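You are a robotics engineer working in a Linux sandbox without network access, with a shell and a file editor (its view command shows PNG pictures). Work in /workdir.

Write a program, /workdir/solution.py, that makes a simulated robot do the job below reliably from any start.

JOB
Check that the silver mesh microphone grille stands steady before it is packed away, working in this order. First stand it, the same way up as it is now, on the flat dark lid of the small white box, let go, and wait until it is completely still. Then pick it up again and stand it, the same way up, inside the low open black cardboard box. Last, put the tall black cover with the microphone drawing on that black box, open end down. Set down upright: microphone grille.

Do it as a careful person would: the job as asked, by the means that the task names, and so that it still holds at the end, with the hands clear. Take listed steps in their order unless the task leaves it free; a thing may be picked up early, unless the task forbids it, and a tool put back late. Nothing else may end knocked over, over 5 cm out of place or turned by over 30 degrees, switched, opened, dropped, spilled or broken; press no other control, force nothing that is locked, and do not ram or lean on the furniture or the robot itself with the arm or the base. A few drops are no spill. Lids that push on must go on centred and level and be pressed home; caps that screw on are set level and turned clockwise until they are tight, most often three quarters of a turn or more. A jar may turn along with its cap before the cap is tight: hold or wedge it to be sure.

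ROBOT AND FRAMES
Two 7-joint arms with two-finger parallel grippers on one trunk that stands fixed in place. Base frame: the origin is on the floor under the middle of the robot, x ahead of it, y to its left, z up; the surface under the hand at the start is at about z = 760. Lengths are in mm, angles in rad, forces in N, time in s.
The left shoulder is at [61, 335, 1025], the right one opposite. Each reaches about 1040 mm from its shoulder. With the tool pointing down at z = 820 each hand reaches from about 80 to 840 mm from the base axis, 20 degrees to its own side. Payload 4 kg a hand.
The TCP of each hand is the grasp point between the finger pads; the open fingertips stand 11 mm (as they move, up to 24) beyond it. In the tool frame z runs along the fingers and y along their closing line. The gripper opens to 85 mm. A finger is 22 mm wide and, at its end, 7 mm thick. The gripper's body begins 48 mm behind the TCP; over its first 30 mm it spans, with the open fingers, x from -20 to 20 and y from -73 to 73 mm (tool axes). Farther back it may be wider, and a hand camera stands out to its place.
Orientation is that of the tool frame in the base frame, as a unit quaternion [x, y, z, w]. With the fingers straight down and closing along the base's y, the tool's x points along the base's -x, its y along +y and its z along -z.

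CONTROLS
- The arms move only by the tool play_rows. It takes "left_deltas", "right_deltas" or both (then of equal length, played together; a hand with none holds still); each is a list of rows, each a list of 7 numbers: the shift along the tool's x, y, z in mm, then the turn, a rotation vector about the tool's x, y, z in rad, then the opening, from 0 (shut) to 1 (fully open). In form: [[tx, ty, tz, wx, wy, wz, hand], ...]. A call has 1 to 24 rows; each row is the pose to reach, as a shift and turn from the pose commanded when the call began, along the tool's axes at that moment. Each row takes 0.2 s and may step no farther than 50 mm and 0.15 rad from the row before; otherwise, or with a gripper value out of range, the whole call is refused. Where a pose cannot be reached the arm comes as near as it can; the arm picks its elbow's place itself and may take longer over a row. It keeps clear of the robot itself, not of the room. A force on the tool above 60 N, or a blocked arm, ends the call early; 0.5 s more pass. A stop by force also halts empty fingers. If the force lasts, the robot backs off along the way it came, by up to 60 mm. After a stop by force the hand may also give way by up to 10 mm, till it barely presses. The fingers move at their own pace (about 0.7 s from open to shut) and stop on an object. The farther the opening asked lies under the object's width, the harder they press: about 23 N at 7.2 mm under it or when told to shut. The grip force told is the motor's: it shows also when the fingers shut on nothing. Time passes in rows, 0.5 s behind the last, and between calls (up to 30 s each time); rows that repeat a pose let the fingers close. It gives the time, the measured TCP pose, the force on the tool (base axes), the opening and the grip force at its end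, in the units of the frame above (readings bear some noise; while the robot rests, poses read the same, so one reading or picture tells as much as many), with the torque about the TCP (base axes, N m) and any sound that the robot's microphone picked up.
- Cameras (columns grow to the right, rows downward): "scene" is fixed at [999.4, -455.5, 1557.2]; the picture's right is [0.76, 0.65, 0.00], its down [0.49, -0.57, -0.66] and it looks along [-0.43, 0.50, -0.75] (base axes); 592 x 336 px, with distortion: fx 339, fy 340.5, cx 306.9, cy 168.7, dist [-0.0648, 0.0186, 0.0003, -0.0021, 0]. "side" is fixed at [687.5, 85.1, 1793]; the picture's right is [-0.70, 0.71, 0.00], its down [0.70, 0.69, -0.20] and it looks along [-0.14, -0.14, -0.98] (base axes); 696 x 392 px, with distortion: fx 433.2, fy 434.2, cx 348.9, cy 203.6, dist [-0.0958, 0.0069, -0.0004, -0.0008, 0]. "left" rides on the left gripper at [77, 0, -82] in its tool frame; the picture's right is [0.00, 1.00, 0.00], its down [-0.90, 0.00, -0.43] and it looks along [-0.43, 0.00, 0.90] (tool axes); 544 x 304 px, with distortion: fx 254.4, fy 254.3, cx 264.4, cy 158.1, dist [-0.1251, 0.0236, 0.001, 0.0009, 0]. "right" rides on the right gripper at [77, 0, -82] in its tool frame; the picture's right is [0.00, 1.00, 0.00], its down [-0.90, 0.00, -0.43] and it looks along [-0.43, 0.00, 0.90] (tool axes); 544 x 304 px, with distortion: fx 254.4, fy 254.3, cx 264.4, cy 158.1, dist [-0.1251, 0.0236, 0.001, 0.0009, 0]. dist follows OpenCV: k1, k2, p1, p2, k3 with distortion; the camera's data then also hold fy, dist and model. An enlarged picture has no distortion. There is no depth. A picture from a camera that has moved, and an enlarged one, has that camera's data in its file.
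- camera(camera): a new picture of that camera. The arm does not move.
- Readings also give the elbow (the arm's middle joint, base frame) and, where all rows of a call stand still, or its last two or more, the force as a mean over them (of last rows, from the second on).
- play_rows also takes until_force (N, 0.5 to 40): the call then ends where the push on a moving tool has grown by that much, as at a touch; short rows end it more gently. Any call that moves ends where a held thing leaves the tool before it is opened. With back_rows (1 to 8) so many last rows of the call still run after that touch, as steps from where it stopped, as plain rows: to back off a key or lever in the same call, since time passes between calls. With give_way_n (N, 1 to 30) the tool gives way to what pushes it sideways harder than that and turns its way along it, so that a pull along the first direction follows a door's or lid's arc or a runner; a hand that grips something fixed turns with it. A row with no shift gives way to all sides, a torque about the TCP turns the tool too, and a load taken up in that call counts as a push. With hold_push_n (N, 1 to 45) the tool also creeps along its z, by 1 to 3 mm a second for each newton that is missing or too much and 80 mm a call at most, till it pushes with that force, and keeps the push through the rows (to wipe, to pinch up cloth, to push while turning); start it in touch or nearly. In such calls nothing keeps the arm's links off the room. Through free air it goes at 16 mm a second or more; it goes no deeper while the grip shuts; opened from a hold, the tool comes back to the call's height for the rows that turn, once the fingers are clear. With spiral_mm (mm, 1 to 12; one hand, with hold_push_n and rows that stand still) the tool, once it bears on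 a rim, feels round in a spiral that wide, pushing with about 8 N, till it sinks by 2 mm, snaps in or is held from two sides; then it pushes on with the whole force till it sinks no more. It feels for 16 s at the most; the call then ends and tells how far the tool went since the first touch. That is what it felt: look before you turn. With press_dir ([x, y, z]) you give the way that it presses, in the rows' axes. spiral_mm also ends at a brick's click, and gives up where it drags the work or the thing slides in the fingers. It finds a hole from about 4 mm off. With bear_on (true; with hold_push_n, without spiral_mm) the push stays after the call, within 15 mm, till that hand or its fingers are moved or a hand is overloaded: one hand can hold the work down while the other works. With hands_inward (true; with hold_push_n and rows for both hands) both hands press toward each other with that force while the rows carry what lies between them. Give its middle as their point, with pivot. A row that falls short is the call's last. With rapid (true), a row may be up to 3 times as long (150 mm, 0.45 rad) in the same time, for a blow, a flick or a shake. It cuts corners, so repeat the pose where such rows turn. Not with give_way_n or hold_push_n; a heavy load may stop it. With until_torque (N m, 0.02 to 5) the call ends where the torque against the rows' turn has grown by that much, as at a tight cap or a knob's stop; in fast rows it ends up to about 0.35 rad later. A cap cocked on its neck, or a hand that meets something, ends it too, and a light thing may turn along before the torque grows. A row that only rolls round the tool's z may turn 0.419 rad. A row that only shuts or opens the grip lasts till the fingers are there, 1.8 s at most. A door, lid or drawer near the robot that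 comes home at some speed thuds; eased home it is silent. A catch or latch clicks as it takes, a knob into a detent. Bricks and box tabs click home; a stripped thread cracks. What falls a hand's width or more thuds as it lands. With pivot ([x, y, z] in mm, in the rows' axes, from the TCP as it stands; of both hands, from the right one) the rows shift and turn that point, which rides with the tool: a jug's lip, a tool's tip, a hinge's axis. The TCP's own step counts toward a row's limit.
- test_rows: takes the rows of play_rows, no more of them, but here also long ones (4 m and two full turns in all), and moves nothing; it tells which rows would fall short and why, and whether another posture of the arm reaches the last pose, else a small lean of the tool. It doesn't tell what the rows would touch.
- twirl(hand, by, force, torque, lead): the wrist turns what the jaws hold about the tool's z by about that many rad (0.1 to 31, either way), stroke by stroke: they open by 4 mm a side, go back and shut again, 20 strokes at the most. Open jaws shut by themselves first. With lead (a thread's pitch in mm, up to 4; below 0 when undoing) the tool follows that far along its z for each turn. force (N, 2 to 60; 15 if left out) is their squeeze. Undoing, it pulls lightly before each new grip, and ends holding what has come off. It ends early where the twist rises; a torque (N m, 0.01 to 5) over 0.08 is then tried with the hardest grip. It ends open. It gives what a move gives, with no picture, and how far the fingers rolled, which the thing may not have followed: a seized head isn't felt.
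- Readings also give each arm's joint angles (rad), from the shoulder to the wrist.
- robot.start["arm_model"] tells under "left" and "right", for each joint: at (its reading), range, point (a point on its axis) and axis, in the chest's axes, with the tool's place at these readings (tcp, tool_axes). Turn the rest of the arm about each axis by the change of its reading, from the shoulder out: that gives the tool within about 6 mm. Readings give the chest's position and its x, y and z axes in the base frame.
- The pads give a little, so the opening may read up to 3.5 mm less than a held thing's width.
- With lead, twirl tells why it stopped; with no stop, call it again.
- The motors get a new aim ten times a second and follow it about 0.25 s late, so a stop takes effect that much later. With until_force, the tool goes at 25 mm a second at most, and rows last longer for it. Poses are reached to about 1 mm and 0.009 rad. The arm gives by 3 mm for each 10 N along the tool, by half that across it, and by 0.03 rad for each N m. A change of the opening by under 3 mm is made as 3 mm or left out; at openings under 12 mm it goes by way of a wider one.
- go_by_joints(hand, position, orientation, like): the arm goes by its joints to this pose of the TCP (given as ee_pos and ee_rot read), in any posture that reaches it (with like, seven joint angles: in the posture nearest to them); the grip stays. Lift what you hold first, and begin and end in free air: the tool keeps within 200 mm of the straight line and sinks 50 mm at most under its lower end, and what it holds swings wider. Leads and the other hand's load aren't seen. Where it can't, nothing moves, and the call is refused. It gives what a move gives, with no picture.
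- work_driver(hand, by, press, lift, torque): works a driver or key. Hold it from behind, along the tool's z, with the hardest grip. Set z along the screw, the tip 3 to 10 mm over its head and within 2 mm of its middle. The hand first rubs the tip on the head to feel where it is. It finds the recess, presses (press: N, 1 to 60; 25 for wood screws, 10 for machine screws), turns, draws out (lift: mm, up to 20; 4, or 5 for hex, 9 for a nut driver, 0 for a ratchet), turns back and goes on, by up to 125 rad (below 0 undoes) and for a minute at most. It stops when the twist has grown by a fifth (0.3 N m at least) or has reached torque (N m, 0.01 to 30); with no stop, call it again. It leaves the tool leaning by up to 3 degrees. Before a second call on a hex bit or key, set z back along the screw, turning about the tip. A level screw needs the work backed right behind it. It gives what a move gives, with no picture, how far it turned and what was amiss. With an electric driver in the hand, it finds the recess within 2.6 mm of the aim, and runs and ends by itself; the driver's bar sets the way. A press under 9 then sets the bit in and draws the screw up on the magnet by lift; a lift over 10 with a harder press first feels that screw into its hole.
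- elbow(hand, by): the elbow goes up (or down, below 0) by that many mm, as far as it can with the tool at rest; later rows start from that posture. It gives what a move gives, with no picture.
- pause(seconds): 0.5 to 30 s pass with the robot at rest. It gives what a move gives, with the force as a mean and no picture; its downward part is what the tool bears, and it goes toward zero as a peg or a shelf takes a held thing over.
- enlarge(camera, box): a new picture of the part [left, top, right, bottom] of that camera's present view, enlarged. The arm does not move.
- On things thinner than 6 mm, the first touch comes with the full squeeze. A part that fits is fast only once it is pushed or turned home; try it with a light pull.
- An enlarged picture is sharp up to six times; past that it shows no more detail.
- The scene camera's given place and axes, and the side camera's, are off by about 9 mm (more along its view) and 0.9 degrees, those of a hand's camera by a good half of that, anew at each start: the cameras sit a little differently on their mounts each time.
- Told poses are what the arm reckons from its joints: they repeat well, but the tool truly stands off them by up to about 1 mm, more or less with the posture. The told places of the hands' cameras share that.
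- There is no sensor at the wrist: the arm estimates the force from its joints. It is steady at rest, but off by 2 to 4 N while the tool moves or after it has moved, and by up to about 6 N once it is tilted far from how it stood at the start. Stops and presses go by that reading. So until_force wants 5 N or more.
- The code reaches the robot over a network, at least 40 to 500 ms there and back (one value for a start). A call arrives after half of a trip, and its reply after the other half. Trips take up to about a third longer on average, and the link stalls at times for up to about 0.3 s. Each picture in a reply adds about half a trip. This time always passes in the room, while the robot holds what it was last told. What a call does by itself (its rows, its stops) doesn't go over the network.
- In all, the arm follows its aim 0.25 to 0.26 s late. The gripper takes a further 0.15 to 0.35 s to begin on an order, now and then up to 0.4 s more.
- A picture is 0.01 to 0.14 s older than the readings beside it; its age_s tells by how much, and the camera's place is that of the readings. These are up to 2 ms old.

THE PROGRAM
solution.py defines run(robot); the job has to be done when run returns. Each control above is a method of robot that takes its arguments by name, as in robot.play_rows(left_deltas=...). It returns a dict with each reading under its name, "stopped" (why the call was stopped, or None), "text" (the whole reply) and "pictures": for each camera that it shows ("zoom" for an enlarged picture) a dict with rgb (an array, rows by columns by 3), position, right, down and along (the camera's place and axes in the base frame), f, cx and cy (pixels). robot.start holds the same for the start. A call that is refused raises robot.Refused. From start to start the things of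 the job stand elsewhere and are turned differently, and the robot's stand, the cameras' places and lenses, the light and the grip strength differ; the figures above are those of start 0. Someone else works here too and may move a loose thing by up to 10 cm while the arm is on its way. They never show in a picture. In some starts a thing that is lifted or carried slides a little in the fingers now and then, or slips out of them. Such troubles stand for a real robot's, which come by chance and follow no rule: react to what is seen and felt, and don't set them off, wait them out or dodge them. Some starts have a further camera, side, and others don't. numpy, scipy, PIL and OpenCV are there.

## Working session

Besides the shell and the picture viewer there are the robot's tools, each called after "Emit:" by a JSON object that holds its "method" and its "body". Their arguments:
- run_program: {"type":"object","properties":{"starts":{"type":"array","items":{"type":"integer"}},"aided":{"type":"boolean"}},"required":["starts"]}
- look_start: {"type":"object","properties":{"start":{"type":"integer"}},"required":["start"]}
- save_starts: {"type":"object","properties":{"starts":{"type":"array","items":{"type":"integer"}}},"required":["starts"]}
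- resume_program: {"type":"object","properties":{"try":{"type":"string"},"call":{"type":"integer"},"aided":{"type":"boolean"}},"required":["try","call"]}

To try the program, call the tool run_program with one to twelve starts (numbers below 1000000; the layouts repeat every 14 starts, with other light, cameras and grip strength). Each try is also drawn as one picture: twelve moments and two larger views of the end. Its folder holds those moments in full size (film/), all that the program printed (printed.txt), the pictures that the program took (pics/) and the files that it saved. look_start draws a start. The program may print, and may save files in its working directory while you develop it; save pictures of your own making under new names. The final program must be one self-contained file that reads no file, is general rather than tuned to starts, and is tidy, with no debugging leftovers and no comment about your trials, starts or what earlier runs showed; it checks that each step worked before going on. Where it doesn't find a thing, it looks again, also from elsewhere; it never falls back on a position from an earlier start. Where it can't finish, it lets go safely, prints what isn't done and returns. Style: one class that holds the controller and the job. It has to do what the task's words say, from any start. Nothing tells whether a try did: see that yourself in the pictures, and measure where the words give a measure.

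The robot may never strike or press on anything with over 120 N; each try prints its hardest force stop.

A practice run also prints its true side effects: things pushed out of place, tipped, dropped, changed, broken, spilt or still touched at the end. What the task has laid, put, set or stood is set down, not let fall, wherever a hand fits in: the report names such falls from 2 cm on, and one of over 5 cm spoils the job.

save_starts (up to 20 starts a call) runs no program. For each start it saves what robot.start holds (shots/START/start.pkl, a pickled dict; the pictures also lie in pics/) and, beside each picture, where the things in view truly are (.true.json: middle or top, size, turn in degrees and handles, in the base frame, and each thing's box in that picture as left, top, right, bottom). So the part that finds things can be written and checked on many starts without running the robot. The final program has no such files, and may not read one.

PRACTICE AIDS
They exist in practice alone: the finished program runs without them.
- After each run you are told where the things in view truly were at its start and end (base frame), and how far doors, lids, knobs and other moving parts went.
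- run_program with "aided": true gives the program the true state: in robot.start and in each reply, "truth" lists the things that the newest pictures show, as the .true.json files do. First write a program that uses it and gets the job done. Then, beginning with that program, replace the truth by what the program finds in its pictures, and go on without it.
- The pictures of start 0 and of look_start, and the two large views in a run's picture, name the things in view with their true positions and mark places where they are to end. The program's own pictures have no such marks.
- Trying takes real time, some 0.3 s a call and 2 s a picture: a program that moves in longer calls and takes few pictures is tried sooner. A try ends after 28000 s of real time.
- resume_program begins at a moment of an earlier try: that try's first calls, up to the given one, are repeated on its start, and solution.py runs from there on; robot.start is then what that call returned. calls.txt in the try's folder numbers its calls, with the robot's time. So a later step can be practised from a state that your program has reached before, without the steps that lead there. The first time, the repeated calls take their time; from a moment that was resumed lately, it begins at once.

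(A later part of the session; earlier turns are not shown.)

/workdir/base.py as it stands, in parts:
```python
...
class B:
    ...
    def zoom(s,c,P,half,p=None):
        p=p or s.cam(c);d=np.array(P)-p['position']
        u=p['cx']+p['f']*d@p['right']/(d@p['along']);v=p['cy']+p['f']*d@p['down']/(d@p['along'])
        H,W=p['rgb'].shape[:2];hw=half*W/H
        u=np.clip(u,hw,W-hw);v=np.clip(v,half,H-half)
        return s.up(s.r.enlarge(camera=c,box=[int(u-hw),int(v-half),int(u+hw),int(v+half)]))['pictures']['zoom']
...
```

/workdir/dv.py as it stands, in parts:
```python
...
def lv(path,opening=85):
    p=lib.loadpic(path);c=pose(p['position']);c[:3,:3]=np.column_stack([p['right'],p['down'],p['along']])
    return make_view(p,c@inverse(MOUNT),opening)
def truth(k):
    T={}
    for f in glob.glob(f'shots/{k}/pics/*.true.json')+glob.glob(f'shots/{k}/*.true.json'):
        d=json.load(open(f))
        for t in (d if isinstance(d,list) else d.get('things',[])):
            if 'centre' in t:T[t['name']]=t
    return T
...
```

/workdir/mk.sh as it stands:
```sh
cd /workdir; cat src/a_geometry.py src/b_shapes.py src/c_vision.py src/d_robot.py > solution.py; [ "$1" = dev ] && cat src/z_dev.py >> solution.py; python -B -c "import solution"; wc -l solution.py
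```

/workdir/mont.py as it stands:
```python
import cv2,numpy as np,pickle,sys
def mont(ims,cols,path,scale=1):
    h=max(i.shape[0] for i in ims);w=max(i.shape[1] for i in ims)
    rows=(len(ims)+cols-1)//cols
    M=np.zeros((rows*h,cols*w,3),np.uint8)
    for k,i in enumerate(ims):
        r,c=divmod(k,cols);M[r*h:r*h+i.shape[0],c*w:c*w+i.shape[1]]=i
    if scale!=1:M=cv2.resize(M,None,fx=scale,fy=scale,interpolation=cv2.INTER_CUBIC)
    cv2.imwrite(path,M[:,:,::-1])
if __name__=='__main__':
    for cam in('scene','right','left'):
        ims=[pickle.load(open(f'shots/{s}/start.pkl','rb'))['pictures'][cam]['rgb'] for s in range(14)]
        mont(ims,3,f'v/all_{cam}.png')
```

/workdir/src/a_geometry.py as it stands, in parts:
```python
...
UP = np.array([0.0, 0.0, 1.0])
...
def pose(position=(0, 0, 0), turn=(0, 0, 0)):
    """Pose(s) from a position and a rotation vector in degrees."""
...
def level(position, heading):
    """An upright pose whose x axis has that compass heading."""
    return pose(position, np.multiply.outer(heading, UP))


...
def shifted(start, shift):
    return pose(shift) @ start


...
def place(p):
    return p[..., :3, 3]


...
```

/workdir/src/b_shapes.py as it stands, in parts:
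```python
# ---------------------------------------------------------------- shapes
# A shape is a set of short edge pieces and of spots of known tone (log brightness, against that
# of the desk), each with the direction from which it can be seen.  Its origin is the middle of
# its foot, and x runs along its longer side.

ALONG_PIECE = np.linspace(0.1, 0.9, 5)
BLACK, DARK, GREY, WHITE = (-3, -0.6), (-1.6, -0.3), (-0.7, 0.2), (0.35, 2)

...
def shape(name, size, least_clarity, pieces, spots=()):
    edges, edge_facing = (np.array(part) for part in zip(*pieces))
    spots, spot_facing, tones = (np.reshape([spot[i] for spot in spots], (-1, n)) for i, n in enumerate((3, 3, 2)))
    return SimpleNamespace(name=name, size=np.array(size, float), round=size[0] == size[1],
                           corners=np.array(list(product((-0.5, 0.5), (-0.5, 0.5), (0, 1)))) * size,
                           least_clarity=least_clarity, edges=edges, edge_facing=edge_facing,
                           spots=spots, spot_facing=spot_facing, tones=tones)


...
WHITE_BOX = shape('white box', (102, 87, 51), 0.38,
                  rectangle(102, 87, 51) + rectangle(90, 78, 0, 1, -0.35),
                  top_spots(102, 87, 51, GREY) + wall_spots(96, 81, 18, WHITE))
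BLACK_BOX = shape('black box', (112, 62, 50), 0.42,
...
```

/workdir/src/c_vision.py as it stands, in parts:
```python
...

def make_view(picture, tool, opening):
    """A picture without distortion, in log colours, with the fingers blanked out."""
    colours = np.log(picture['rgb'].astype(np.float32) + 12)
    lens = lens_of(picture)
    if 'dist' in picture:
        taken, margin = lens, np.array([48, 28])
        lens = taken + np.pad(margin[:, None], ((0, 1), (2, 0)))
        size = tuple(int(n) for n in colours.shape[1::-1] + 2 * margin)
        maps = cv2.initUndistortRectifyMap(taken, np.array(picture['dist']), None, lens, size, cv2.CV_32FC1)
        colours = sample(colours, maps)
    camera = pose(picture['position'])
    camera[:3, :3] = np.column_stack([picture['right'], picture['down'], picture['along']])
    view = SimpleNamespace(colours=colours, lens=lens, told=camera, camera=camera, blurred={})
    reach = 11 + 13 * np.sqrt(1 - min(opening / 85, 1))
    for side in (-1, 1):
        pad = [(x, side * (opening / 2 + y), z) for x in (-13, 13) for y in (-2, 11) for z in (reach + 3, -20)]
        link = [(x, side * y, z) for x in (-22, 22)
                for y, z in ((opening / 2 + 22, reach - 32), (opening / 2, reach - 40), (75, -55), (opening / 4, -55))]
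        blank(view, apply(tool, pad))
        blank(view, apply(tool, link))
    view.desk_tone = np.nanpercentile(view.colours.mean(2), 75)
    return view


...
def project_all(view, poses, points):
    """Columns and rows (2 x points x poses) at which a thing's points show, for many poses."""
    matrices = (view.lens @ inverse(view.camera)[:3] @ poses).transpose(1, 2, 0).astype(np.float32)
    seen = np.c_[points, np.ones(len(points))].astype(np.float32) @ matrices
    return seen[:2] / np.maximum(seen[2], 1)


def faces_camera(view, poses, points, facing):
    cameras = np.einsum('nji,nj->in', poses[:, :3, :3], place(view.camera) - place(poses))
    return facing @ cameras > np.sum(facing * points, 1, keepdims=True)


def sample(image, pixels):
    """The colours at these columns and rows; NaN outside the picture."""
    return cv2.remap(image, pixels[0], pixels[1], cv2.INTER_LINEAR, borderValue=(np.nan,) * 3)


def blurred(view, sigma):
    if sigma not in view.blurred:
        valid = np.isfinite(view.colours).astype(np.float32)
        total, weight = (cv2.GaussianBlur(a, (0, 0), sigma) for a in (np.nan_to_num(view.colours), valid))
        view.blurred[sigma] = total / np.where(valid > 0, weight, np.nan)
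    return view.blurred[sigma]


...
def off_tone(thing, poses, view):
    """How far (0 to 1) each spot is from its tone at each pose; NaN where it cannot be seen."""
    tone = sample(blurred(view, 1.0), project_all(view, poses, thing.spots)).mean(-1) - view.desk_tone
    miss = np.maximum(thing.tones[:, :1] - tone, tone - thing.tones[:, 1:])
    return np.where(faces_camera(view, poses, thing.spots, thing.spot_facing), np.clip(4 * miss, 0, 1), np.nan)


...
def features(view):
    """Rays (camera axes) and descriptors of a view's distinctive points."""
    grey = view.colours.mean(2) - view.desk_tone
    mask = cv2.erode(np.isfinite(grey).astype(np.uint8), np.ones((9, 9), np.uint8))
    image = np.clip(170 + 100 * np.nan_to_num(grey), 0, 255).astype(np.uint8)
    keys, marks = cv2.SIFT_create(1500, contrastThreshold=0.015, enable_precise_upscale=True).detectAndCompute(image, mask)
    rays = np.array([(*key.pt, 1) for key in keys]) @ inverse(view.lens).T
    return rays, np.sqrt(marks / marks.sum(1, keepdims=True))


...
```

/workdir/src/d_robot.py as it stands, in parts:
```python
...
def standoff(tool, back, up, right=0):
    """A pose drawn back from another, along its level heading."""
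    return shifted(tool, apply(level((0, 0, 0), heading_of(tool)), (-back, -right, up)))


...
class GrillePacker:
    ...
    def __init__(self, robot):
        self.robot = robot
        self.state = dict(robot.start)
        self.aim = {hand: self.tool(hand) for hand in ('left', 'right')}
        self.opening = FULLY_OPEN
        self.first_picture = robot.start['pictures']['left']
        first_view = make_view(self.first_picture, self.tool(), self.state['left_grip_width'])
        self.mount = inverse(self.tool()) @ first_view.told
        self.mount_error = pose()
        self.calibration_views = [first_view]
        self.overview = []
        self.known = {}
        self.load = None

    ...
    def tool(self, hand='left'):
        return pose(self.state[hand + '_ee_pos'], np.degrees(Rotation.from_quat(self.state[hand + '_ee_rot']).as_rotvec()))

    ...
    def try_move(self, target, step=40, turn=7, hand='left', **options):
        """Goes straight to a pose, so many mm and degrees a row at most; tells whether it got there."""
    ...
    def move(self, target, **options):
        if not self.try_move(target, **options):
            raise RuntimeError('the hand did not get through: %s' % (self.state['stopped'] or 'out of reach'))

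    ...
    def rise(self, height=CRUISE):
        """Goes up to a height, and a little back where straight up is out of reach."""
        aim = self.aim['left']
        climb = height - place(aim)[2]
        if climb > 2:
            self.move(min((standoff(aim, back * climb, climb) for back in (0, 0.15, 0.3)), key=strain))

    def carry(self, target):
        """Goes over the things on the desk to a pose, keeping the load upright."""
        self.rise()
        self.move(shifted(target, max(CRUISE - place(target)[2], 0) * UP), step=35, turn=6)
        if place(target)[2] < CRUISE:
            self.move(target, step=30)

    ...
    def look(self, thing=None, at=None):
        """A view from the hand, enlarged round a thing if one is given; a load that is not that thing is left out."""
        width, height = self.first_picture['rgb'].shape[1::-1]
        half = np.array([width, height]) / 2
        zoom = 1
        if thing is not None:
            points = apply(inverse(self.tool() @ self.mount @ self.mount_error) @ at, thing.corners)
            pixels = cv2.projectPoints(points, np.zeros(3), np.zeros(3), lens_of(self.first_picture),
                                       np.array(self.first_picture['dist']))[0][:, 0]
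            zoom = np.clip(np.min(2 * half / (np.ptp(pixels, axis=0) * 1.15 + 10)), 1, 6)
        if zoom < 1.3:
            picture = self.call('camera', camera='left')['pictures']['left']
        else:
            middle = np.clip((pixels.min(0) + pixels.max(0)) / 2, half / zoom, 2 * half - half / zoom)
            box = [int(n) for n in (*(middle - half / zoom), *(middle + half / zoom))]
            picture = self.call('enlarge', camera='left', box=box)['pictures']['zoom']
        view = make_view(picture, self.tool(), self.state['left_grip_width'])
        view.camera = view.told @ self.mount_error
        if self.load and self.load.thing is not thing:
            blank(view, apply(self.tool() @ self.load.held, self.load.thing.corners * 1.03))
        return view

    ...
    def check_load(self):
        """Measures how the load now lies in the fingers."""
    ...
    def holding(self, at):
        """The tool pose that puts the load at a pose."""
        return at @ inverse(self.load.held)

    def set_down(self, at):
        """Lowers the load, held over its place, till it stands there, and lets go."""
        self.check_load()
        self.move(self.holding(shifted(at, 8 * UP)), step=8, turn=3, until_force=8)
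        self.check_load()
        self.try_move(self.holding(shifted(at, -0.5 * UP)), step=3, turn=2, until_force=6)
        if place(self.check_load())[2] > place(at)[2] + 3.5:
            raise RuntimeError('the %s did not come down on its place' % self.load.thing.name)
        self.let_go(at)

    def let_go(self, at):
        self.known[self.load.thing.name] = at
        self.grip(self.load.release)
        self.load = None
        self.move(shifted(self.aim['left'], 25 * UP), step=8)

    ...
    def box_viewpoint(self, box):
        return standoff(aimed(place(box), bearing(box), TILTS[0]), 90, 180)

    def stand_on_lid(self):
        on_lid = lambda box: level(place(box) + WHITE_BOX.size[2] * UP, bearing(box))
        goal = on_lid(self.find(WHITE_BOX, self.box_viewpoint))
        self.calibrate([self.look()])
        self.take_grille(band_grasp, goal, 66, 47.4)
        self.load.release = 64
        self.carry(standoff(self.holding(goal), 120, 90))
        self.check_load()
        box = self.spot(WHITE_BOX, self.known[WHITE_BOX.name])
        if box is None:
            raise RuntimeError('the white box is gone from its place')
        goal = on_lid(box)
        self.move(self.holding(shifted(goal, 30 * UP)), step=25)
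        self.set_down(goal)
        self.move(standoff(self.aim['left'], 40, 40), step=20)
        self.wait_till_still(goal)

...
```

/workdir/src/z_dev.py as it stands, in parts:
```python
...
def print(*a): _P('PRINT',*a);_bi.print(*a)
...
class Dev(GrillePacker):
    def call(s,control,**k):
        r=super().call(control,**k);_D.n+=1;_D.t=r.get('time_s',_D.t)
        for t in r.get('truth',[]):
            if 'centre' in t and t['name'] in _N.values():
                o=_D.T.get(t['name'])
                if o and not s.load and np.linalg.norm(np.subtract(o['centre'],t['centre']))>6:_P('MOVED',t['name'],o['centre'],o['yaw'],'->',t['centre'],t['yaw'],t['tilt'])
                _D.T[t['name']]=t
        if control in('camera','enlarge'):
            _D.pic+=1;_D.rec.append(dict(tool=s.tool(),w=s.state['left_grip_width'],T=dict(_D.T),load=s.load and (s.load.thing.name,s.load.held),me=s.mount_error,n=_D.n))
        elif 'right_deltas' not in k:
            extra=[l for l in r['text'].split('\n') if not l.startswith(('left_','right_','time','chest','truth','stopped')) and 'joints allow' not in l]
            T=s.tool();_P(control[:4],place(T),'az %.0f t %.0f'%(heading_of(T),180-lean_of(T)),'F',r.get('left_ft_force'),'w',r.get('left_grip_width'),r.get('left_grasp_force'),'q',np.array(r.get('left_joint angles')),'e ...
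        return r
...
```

Emit:
{"method": "run_program", "body": {"starts": [0], "aided": true}}

```text
start 0: the program ran to its end; ended at 106 s after 50 calls; force stops 0; side effects: none; picture: runs/011_start0/film.png
truly, at the start (base frame, mm): microphone grille middle [462.0, 9.0, 787.0], turned -81.0 degrees; cable box lid middle [868.0, -88.0, 807.0], turned -112.0 degrees; microphone box top [893.0, 5.0, 764.0], turned -115.0 degrees; microphone box lid middle [480.0, -93.0, 823.0], turned -113.0 degrees; microphone box middle [893.0, 5.0, 785.0], turned -115.0 degrees; top c piano key middle [662.0, 46.0, 783.0], turned to -0.0 degrees (shut 0.0, open 4.0); high b piano key middle [671.0, 63.0, 783.0], turned to -0.0 degrees (shut 0.0, open 4.0); high a piano key middle [681.0, 83.0, 783.0], turned to -0.0 degrees (shut 0.0, open 4.0); high g piano key middle [693.0, 100.0, 783.0], turned to -0.0 degrees (shut 0.0, open 4.0); music keyboard cord middle [621.0, -87.0, 768.0]; high a sharp piano key middle [697.0, 58.0, 787.0], turned to -0.0 degrees (shut 0.0, open 4.0); high f piano key middle [709.0, 114.0, 783.0], turned to -0.0 degrees (shut 0.0, open 4.0); high g sharp piano key middle [710.0, 75.0, 787.0], turned to -0.0 degrees (shut 0.0, open 4.0); high e piano key middle [720.0, 129.0, 783.0], turned to -0.0 degrees (shut 0.0, open 4.0); high f sharp piano key middle [722.0, 91.0, 787.0], turned to -0.0 degrees (shut 0.0, open 4.0); sticky note middle [834.0, 301.0, 1002.0], turned -112.0 degrees
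truly, at the end (base frame, mm): microphone grille middle [462.0, 9.0, 787.0], turned -81.0 degrees; cable box lid middle [868.0, -88.0, 807.0], turned -112.0 degrees; microphone box top [893.0, 5.0, 764.0], turned -115.0 degrees; microphone box lid middle [480.0, -93.0, 823.0], turned -113.0 degrees; microphone box middle [893.0, 5.0, 785.0], turned -115.0 degrees; high a sharp piano key middle [697.0, 58.0, 787.0], turned to -0.0 degrees (shut 0.0, open 4.0); top c piano key middle [662.0, 46.0, 783.0], turned to -0.0 degrees (shut 0.0, open 4.0); high b piano key middle [671.0, 63.0, 783.0], turned to -0.0 degrees (shut 0.0, open 4.0); high g sharp piano key middle [710.0, 75.0, 787.0], turned to -0.0 degrees (shut 0.0, open 4.0); high a piano key middle [681.0, 83.0, 783.0], turned to -0.0 degrees (shut 0.0, open 4.0); high f sharp piano key middle [722.0, 91.0, 787.0], turned to -0.0 degrees (shut 0.0, open 4.0); high g piano key middle [693.0, 100.0, 783.0], turned to -0.0 degrees (shut 0.0, open 4.0); high f piano key middle [709.0, 114.0, 783.0], turned to -0.0 degrees (shut 0.0, open 4.0); wooden palm rest middle [773.0, 31.0, 770.0], turned -124.0 degrees; high e piano key middle [720.0, 129.0, 783.0], turned to -0.0 degrees (shut 0.0, open 4.0); high d sharp piano key middle [746.0, 124.0, 787.0], turned to -0.0 degrees (shut 0.0, open 4.0)
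truly, parts that move: top c piano key turns from 0 (shut) to 4 (open) degrees: -0 at the start, -0 to -0 on the way, -0 at the end; high b piano key turns from 0 (shut) to 4 (open) degrees: -0 at the start, -0 to -0 on the way, -0 at the end; high a piano key turns from 0 (shut) to 4 (open) degrees: -0 at the start, -0 to -0 on the way, -0 at the end; high g piano key turns from 0 (shut) to 4 (open) degrees: -0 at the start, -0 to -0 on the way, -0 at the end; high a sharp piano key turns from 0 (shut) to 4 (open) degrees: -0 at the start, -0 to -0 on the way, -0 at the end; high f piano key turns from 0 (shut) to 4 (open) degrees: -0 at the start, -0 to -0 on the way, -0 at the end; high g sharp piano key turns from 0 (shut) to 4 (open) degrees: -0 at the start, -0 to -0 on the way, -0 at the end; high e piano key turns from 0 (shut) to 4 (open) degrees: -0 at the start, -0 to -0 on the way, -0 at the end
Setback: the hand did not get through: out of reach
Setback: the hand did not get through: out of reach
Setback: the hand did not get through: out of reach
Setback: the hand did not get through: out of reach
Setback: the hand did not get through: out of reach
Not done: standing the grille on the white box; standing the grille in the black box; putting the cover on the black box
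```

```bash
cd /workdir; cat runs/011_start0/log.txt | cut -c1-170 | head -150
```

```text
  0   0.0 ===== prepare
  2   3.4 play [ 438.2  139.1 1126.2] az 180 t 0 F [0.8, -0.3, -0.3] w 85.1 0.1 q [ 0.2  0.3 -0.4  1.3  0.1  1.6  2.6] el 1428  
  3   7.9 go_b [ 420.2  149.7 1090.3] az -110 t 20 F [1.9, 0.1, 0.0] w 85.1 0.0 q [-0.6  0.5 -1.2  1.5  0.1  1.4  1.3] el 1405  
  5  11.9 go_b [ 380.5   19.9 1079.8] az -55 t 35 F [1.7, 1.8, 0.1] w 85.1 0.0 q [ 0.2 -0.  -0.4  2.  -0.3  0.7  0.5] el 1445  
  7  19.1 go_b [ 370.2  130.  1069.9] az 15 t 30 F [0.7, 1.9, 0.0] w 85.1 0.0 q [ 0.4  0.  -0.6  1.9  0.6  1.1 -1.5] el 1446  
  9  24.5 go_b [ 639.7 -129.8 1019.9] az -5 t 55 F [2.3, 5.0, -1.3] w 85.1 0.0 q [ 1.4  0.8  0.9  1.4  0.   0.4 -0.9] el 1300  
 11  28.3 go_b [ 599.8   40.4 1040.3] az -25 t 52 F [2.9, 3.0, -0.2] w 85.1 0.0 q [ 0.7  0.3  0.2  2.   0.1 -0.  -0.2] el 1427  
 12  28.3 cal [1.86, 2.96, -0.53] [0.12, 0.54, -0.17]
 13  36.7 go_b [ 639.7 -129.6 1020.8] az -5 t 55 F [2.8, 4.4, -1.3] w 85.1 0.1 q [ 1.4  0.8  0.9  1.4  0.   0.4 -0.9] el 1300  
 15  36.7    see white box pic 7 [866.  -89.3 760. ] err [-2.  -1.3  0.   0.   0.   0. ] m 1.00 0.71 0.00
 16  42.0 play [ 640.3 -128.9 1019.2] az -6 t 55 F [2.9, 3.7, -0.5] w 85.1 0.1 q [ 1.4  0.8  0.9  1.4  0.   0.4 -0.9] el 1300  
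 18  42.0    see black box pic 9 [891.1   4.1 760. ] err [-1.9 -0.9  0.  -0.2  0.   0. ] m 1.00 0.76 0.00
 19  52.3 go_b [ 370.3  130.9 1070.7] az 15 t 29 F [1.9, 1.5, -0.7] w 85.1 0.1 q [ 0.9 -0.  -0.1  1.9  0.5  1.1 -1.4] el 1446  
 21  52.3    see cover pic 11 [479.7 -93.6 760. ] err [-0.3 -0.6  0.   0.6  0.   0. ] m 1.00 0.66 0.00
 22  68.0 go_b [ 380.8   20.4 1080.2] az -55 t 35 F [2.1, 2.8, -1.1] w 85.1 0.1 q [ 0.5 -0.  -0.1  2.  -0.3  0.7  0.5] el 1445  
 24  68.0    see grille pic 13 [461.6   8.8 760. ] err [-0.4 -0.2  0.5  0.   0.   0. ] m 1.00 0.74 0.00
 24  68.0 ===== stand_on_lid
 25  72.4 go_b [656.9  21.3 990.1] az -28 t 55 F [2.1, 4.0, -2.3] w 85.1 0.0 q [ 0.4  0.5 -0.   1.9 -0.  -0.2  0. ] el 1394  
 26  74.0 play [786.5 -48.2 940.4] az -28 t 55 F [1.6, 3.7, -1.6] w 85.1 0.1 q [ 0.5  0.8 -0.   1.4 -0.  -0.   0. ] el 1305  
 28  74.0    see white box pic 15 [ 857.5 -169.   760. ] err [-10.5 -81.    0.   22.7   0.    0. ] m 1.00 0.48 0.00
 29  76.2 play [ 781.1 -120.7  940.1] az -32 t 55 F [2.5, 4.5, -1.8] w 85.1 0.1 q [ 0.6  0.9 -0.   1.2 -0.   0.   0. ] el 1285  
 31  76.2    see white box pic 17 [ 974.  -173.4  760. ] err [106.  -85.4   0.   22.5   0.    0. ] m 1.00 0.47 0.16
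 32  79.5 play [ 895.5 -129.8  941. ] az -29 t 55 F [2.8, 4.2, -2.2] w 85.1 0.1 q [ 0.5  1.2  0.   0.6 -0.   0.4  0. ] el 1179  
 34  79.5    see white box pic 19 [1073.2 -183.7  760. ] err [205.2 -95.7   0.   23.2   0.    0. ] m 1.00 0.56 0.15
 35  83.0 play [ 927.2 -133.5  939.3] az -28 t 55 F [2.4, 4.1, -1.9] w 85.1 0.0 q [ 0.5  1.4  0.   0.  -0.   0.7  0. ] el 1081  ['left hand out of reach, approached as fa
 35  83.0 PRINT Setback: the hand did not get through: out of reach
 36  84.0 play [ 927.2 -133.5  939.4] az -28 t 55 F [2.4, 4.2, -1.6] w 85.1 0.1 q [ 0.5  1.4  0.   0.  -0.   0.7  0. ] el 1081  
 37  85.7 play [ 925.3 -132.5  959.5] az -28 t 55 F [3.3, 4.3, -1.2] w 85.1 0.1 q [ 0.5  1.4  0.   0.  -0.1  0.7  0. ] el 1094  ['left hand out of reach, approached as fa
 38  86.9 play [ 926.2 -131.6  957.9] az -28 t 55 F [3.4, 3.6, -0.4] w 85.1 0.2 q [ 0.5  1.4  0.   0.  -0.1  0.7  0. ] el 1092  ['left hand out of reach, approached as fa
 38  86.9 PRINT Setback: the hand did not get through: out of reach
 39  87.9 play [ 926.1 -131.7  958.2] az -28 t 55 F [3.4, 3.7, -0.5] w 85.1 0.2 q [ 0.5  1.4  0.   0.  -0.1  0.7  0. ] el 1092  
 40  89.7 play [ 924.6 -131.4  978.1] az -28 t 56 F [2.9, 4.3, -1.8] w 85.1 0.1 q [ 0.5  1.4  0.1  0.  -0.1  0.8  0. ] el 1101  ['left hand out of reach, approached as fa
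 41  91.4 play [ 925.3 -130.8  977. ] az -28 t 56 F [2.6, 4.2, -1.6] w 85.1 0.0 q [ 0.5  1.4  0.1  0.  -0.1  0.8  0. ] el 1100  ['left hand out of reach, approached as fa
 41  91.4 PRINT Setback: the hand did not get through: out of reach
 42  92.4 play [ 925.3 -130.8  977.1] az -28 t 56 F [2.4, 4.3, -1.5] w 85.1 0.1 q [ 0.5  1.4  0.1  0.  -0.1  0.8  0. ] el 1101  
 43  94.0 play [ 923.5 -130.3  996.7] az -28 t 56 F [2.9, 4.1, -2.2] w 85.1 0.2 q [ 0.5  1.4  0.2  0.  -0.2  0.8  0. ] el 1114  ['left hand out of reach, approached as fa
 44  95.3 play [ 924.5 -129.7  995.6] az -28 t 56 F [2.4, 4.0, -1.7] w 85.1 0.1 q [ 0.5  1.4  0.2  0.  -0.2  0.8  0. ] el 1111  ['left hand out of reach, approached as fa
 44  95.3 PRINT Setback: the hand did not get through: out of reach
 45  96.3 play [ 924.5 -129.7  995.7] az -28 t 56 F [2.5, 4.0, -1.7] w 85.1 0.1 q [ 0.5  1.4  0.2  0.  -0.2  0.8  0. ] el 1111  
 46  98.2 play [ 921.8 -129.2 1014.5] az -28 t 57 F [2.1, 3.4, -1.7] w 85.1 0.2 q [ 0.5  1.3  0.3  0.  -0.3  0.8  0. ] el 1121  ['left hand out of reach, approached as fa
 47  99.5 play [ 923.2 -128.1 1012.1] az -28 t 57 F [2.6, 4.6, -1.6] w 85.1 0.0 q [ 0.5  1.3  0.3  0.  -0.3  0.8  0. ] el 1118  ['left hand out of reach, approached as fa
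 47  99.5 PRINT Setback: the hand did not get through: out of reach
 48 100.5 play [ 923.2 -128.1 1012.3] az -28 t 57 F [2.6, 4.7, -1.4] w 85.1 0.0 q [ 0.5  1.3  0.3  0.  -0.3  0.8  0. ] el 1118  
 49 102.2 play [ 921.8 -127.5 1022.9] az -28 t 57 F [3.2, 4.7, -2.2] w 85.1 0.1 q [ 0.5  1.3  0.3  0.1 -0.3  0.8  0. ] el 1130  ['left hand out of reach, approached as fa
 49 102.2 PRINT Not done: standing the grille on the white box; standing the grille in the black box; putting the cover on the black box
 49 102.2 ===== withdraw
 50 105.5 play [ 672.7    4.7 1023.8] az -28 t 57 F [3.2, 3.5, -1.6] w 85.1 0.0 q [ 0.4  0.5 -0.2  1.8 -0.3 -0.2  0.4] el 1396  
```

```bash
cd /workdir; cat > t3.py <<'EOF'
from dv import *
rng=np.random.default_rng(0)
for r,k in (('006_start2',2),('006_start8',8),('006_start1',1),('006_start4',4),('004_start0',0),('002_start3',3),('002_start7',7)):
    fs=sorted(glob.glob(f'runs/{r}/pics/*left.png'))[:7]+sorted(glob.glob(f'runs/{r}/pics/*zoom.png'))[:1]
    T=truth(k);b=np.array(T['microphone box']['centre'][:2]+[760.]);w=level(b+(-25,-93,0),-112)
    print(r)
    for a in fs:
        v=lv(a);px=project_all(v,w[None],WHITE_BOX.spots[:9]);c=sample(blurred(v,2.),px)[:,0]
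        if not np.isfinite(c).all():continue
        g=v.colours.mean(2);ref=np.median(v.colours[np.abs(g-v.desk_tone)<.1],0)
        D=level(place(w)+np.c_[rng.uniform(-60,100,200),rng.uniform(-170,-100,200),np.zeros(200)],rng.uniform(0,180,200))
        d=sample(blurred(v,2.),project_all(v,D,WHITE_BOX.spots[:9]))
        ch=lambda c:((c-ref)@[.5,-1,.5])
        sc=v.lens[0,0]/np.linalg.norm(place(w)+51*UP-place(v.camera));s=max(.8,1.2*sc)
        tex=lambda P:np.abs((sample(blurred(v,s),project_all(v,P,WHITE_BOX.spots[:9]))-sample(blurred(v,3*s),project_all(v,P,WHITE_BOX.spots[:9]))).mean(-1)).mean(0)
        print('  ',a[-12:-4],'chroma lid %.3f±%.3f desk %.3f±%.3f'%(ch(c).mean(),ch(c).std(),np.nanmedian(ch(d)),np.nanmedian(np.abs(ch(d)-np.nanmedian(ch(d))))*1.5),'tex lid %.3f desk %.3f'%(tex(w[None])[0],np.nanmedian(tex(D))))
EOF
python t3.py 2>&1 | grep -v Warn
```

```text
  print('  ',a[-12:-4],'chroma lid %.3f±%.3f desk %.3f±%.3f'%(ch(c).mean(),ch(c).std(),np.nanmedian(ch(d)),np.nanmedian(np.abs(ch(d)-np.nanmedian(ch(d))))*1.5),'tex lid %.3f desk %.3f'%(tex(w[None])[0],np.nanmedian(tex(D))))
006_start2
   011_left chroma lid 0.052±0.006 desk 0.371±0.111 tex lid 0.011 desk 0.047
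   014_left chroma lid 0.038±0.006 desk 0.381±0.058 tex lid 0.016 desk 0.044
006_start8
   011_left chroma lid 0.043±0.016 desk 0.394±0.080 tex lid 0.022 desk 0.039
   014_left chroma lid 0.036±0.008 desk 0.391±0.030 tex lid 0.014 desk 0.032
006_start1
   011_left chroma lid 0.051±0.006 desk 0.413±0.033 tex lid 0.009 desk 0.036
   013_left chroma lid 0.036±0.005 desk 0.386±0.043 tex lid 0.009 desk 0.038
006_start4
   011_left chroma lid 0.045±0.023 desk 0.267±0.277 tex lid 0.041 desk 0.053
   013_left chroma lid 0.038±0.010 desk 0.220±0.309 tex lid 0.017 desk 0.048
004_start0
   012_left chroma lid 0.050±0.007 desk 0.404±0.042 tex lid 0.010 desk 0.036
   015_left chroma lid 0.042±0.006 desk 0.382±0.051 tex lid 0.010 desk 0.032
002_start3
   001_zoom chroma lid 0.010±0.002 desk -0.014±0.003 tex lid 0.018 desk nan
002_start7
   001_zoom chroma lid 0.046±0.032 desk -0.003±0.009 tex lid 0.028 desk nan
```

```bash
cd /workdir; cat > t3.py <<'EOF'
from dv import *
rng=np.random.default_rng(0)
for r,k in (('006_start2',2),('006_start8',8),('006_start1',1),('006_start4',4),('004_start0',0),('011_start0',0)):
    fs=sorted(glob.glob(f'runs/{r}/pics/*left.png'))
    T=truth(k);b=np.array(T['microphone box']['centre'][:2]+[760.]);w=level(b+(-25,-93,0),-112)
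    v=lv(fs[0]);ref=np.nanmedian(blurred(v,2.)@[.5,-1,.5]);o=[]
    for a in (fs[1:]+sorted(glob.glob(f'runs/{r}/pics/*zoom.png')))[:40]:
        v=lv(a);px=project_all(v,w[None],WHITE_BOX.spots[:9]);c=sample(blurred(v,2.),px)[:,0]
        if not np.isfinite(c).all():continue
        P=place(w)+np.c_[rng.uniform(90,160,60),rng.uniform(-90,-20,60),np.zeros(60)]
        d=sample(blurred(v,2.),project_all(v,pose()[None],P))[:,0]@[.5,-1,.5]-ref
        o.append('%.3f/%.3f'%(np.median(c@[.5,-1,.5])-ref,np.nanmedian(d)))
    print(r,'%.3f'%ref,*o[:12])
EOF
python t3.py 2>/dev/null
```

```text
006_start2 0.004 0.048/-0.009 0.044/-0.010 0.030/-0.009 0.023/-0.008 0.032/-0.009 0.017/-0.009 0.020/-0.010 0.047/-0.008 0.042/0.009 0.043/-0.006 0.027/0.018
006_start8 -0.010 0.045/-0.005 0.045/-0.005 0.041/0.042 0.045/0.051 0.033/-0.005 0.031/-0.004 0.034/-0.007 0.024/-0.007 0.026/-0.007 0.045/-0.007 0.045/-0.005 0.049/-0.007
006_start1 0.011 0.046/-0.007 0.044/-0.007
006_start4 0.006 0.044/0.009 0.047/-0.003
004_start0 0.010 0.046/-0.007 0.045/-0.007 0.024/-0.008 0.023/-0.009 0.024/-0.008 0.035/-0.008 0.018/-0.005 0.021/-0.007 0.046/-0.007 0.046/0.009 0.045/0.003 0.031/0.026
011_start0 0.010 0.043/-0.009 0.041/-0.010 0.041/-0.008 0.041/-0.008 0.042/-0.008 0.042/-0.007 0.047/-0.007
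```

```bash
cd /workdir; python - <<'EOF'
def sub(f,*pairs):
    s=open(f).read()
    for a,b in pairs:
        assert s.count(a)==1,(a,s.count(a));s=s.replace(a,b)
    open(f,'w').write(s)
open('/workdir/ed.py','w').write('''def sub(f,*pairs):
    f='/workdir/src/'+f;s=open(f).read()
    for a,b in pairs:
        assert s.count(a)==1,(a,s.count(a));s=s.replace(a,b)
    open(f,'w').write(s)
''')
from ed import sub
sub('b_shapes.py',("""# A shape is a set of short edge pieces and of spots of known tone (log brightness, against that
# of the desk), each with the direction from which it can be seen.  Its origin is the middle of
# its foot, and x runs along its longer side.
""","""# A shape is a set of short edge pieces and of spots of known tone, each with the direction from
# which it can be seen.  Its origin is the middle of its foot, and x runs along its longer side.
# A tone is a range of brightness and of purple tint, in log colours against those of the desk.
"""),("BLACK, DARK, GREY, WHITE = (-3, -0.6), (-1.6, -0.3), (-0.7, 0.2), (0.35, 2)",
"""BRIGHTNESS_AND_TINT = np.array([(1 / 3, 0.5), (1 / 3, -1), (1 / 3, 0.5)], np.float32)
BLACK, DARK = (-3, -0.15, -0.6, 0.15), (-1.6, -0.1, -0.3, 0.15)
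MAUVE, WHITE = (-0.7, 0.018, 0.25, 0.1), (0.35, -0.1, 2, 0.1)"""),("enumerate((3, 3, 2))","enumerate((3, 3, 4))"),("51, GREY","51, MAUVE"))
sub('c_vision.py',("""    tone = sample(blurred(view, 1.0), project_all(view, poses, thing.spots)).mean(-1) - view.desk_tone
    miss = np.maximum(thing.tones[:, :1] - tone, tone - thing.tones[:, 1:])
    return np.where(faces_camera(view, poses, thing.spots, thing.spot_facing), np.clip(4 * miss, 0, 1), np.nan)
""","""    tone = sample(blurred(view, 2.0), project_all(view, poses, thing.spots)) @ BRIGHTNESS_AND_TINT - view.desk_tone
    miss = np.maximum(thing.tones[:, None, :2] - tone, tone - thing.tones[:, None, 2:]) * (4, 50)
    shows = faces_camera(view, poses, thing.spots, thing.spot_facing)
    return np.where(shows, np.clip(np.maximum(miss[..., 0], miss[..., 1]), 0, 1), np.nan)
"""),("def make_view(picture, tool, opening):","def make_view(picture, tool, opening, desk_tint=None):"),
("""    view.desk_tone = np.nanpercentile(view.colours.mean(2), 75)
""","""    brightness, tint = (view.colours @ BRIGHTNESS_AND_TINT).T
    view.desk_tone = np.array([np.nanpercentile(brightness, 75), np.nanmedian(tint) if desk_tint is None else desk_tint])
"""),("view.colours.mean(2) - view.desk_tone\n","view.colours.mean(2) - view.desk_tone[0]\n"))
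sub('d_robot.py',("""        self.mount_error = pose()
""","""        self.mount_error = pose()
        self.desk_tint = first_view.desk_tone[1]
"""),("make_view(picture, self.tool(), self.state['left_grip_width'])\n        view.camera","make_view(picture, self.tool(), self.state['left_grip_width'], self.desk_tint)\n        view.camera"),
("""        self.try_move(self.holding(shifted(at, -0.5 * UP)), step=3, turn=2, until_force=6)
        if place(self.check_load())[2] > place(at)[2] + 3.5:
            raise RuntimeError('the %s did not come down on its place' % self.load.thing.name)
        self.let_go(at)
""","""        for _ in range(3):
            self.try_move(self.holding(shifted(at, -6 * UP)), step=2, turn=2, until_force=5)
            touched = self.state['stopped']
            height = place(self.check_load())[2] - place(at)[2]
            if touched and abs(height) < 3.5:
                return self.let_go(at)
        raise RuntimeError('the %s did not come down on its place' % self.load.thing.name)
"""),
("self.carry(standoff(self.holding(goal), 120, 90))","self.carry(standoff(self.holding(goal), 190, 80))"),
("""        goal = on_lid(box)
        self.move(self.holding(shifted(goal, 30 * UP)), step=25)
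""","""        goal = on_lid(box)
        self.move(self.holding(shifted(goal, 30 * UP)), step=25)
"""),
("""            self.move(min((standoff(aim, back * climb, climb) for back in (0, 0.15, 0.3)), key=strain))""",
"""            self.try_move(min((standoff(aim, back * climb, climb) for back in (0, 0.15, 0.3)), key=strain))"""),
("TILTS[0]), 90, 180)","TILTS[0]), 100, 180)"))
sub('z_dev.py',("me=s.mount_error,","me=s.mount_error,tint=s.desk_tint,"))
EOF
sh mk.sh dev
```

```text
867 solution.py
```

Emit:
{"method": "run_program", "body": {"starts": [0], "aided": true}}

```text
start 0: the program ran to its end; ended at 365 s after 247 calls; force stops 0; side effects: none; picture: runs/012_start0/film.png
truly, at the start (base frame, mm): microphone grille middle [462.0, 9.0, 787.0], turned -81.0 degrees; cable box lid middle [868.0, -88.0, 807.0], turned -112.0 degrees; microphone box top [893.0, 5.0, 764.0], turned -115.0 degrees; microphone box lid middle [480.0, -93.0, 823.0], turned -113.0 degrees; microphone box middle [893.0, 5.0, 785.0], turned -115.0 degrees; top c piano key middle [662.0, 46.0, 783.0], turned to -0.0 degrees (shut 0.0, open 4.0); high b piano key middle [671.0, 63.0, 783.0], turned to -0.0 degrees (shut 0.0, open 4.0); high a piano key middle [681.0, 83.0, 783.0], turned to -0.0 degrees (shut 0.0, open 4.0); high g piano key middle [693.0, 100.0, 783.0], turned to -0.0 degrees (shut 0.0, open 4.0); music keyboard cord middle [621.0, -87.0, 768.0]; high a sharp piano key middle [697.0, 58.0, 787.0], turned to -0.0 degrees (shut 0.0, open 4.0); high f piano key middle [709.0, 114.0, 783.0], turned to -0.0 degrees (shut 0.0, open 4.0); high g sharp piano key middle [710.0, 75.0, 787.0], turned to -0.0 degrees (shut 0.0, open 4.0); high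 e piano key middle [720.0, 129.0, 783.0], turned to -0.0 degrees (shut 0.0, open 4.0); high f sharp piano key middle [722.0, 91.0, 787.0], turned to -0.0 degrees (shut 0.0, open 4.0); sticky note middle [834.0, 301.0, 1002.0], turned -112.0 degrees
truly, at the end (base frame, mm): microphone grille middle [864.0, -84.0, 838.0], turned -27.0 degrees; cable box lid middle [868.0, -89.0, 807.0], turned -112.0 degrees; microphone box top [893.0, 5.0, 764.0], turned -115.0 degrees; microphone box lid middle [480.0, -93.0, 823.0], turned -113.0 degrees; microphone box middle [893.0, 5.0, 785.0], turned -115.0 degrees; top c piano key middle [662.0, 46.0, 783.0], turned to -0.0 degrees (shut 0.0, open 4.0); high a sharp piano key middle [697.0, 58.0, 787.0], turned to -0.0 degrees (shut 0.0, open 4.0); high b piano key middle [671.0, 63.0, 783.0], turned to -0.0 degrees (shut 0.0, open 4.0); high g sharp piano key middle [710.0, 75.0, 787.0], turned to -0.0 degrees (shut 0.0, open 4.0); high a piano key middle [681.0, 83.0, 783.0], turned to -0.0 degrees (shut 0.0, open 4.0); high f sharp piano key middle [722.0, 91.0, 787.0], turned to -0.0 degrees (shut 0.0, open 4.0); high g piano key middle [693.0, 100.0, 783.0], turned to -0.0 degrees (shut 0.0, open 4.0); high f piano key middle [709.0, 114.0, 783.0], turned to -0.0 degrees (shut 0.0, open 4.0); music keyboard cord middle [621.0, -87.0, 768.0]; high e piano key middle [720.0, 129.0, 783.0], turned to -0.0 degrees (shut 0.0, open 4.0); wooden palm rest middle [773.0, 31.0, 770.0], turned -124.0 degrees
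truly, parts that move: top c piano key turns from 0 (shut) to 4 (open) degrees: -0 at the start, -0 to -0 on the way, -0 at the end; high b piano key turns from 0 (shut) to 4 (open) degrees: -0 at the start, -0 to -0 on the way, -0 at the end; high a piano key turns from 0 (shut) to 4 (open) degrees: -0 at the start, -0 to -0 on the way, -0 at the end; high g piano key turns from 0 (shut) to 4 (open) degrees: -0 at the start, -0 to -0 on the way, -0 at the end; high a sharp piano key turns from 0 (shut) to 4 (open) degrees: -0 at the start, -0 to -0 on the way, -0 at the end; high f piano key turns from 0 (shut) to 4 (open) degrees: -0 at the start, -0 to -0 on the way, -0 at the end; high g sharp piano key turns from 0 (shut) to 4 (open) degrees: -0 at the start, -0 to -0 on the way, -0 at the end; high e piano key turns from 0 (shut) to 4 (open) degrees: -0 at the start, -0 to -0 on the way, -0 at the end
Setback: the black box is gone from its place
Setback: the black box is gone from its place
Setback: the black box is gone from its place
Setback: the black box is gone from its place
Setback: the hand did not get through: out of reach
Not done: standing the grille in the black box; putting the cover on the black box
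```

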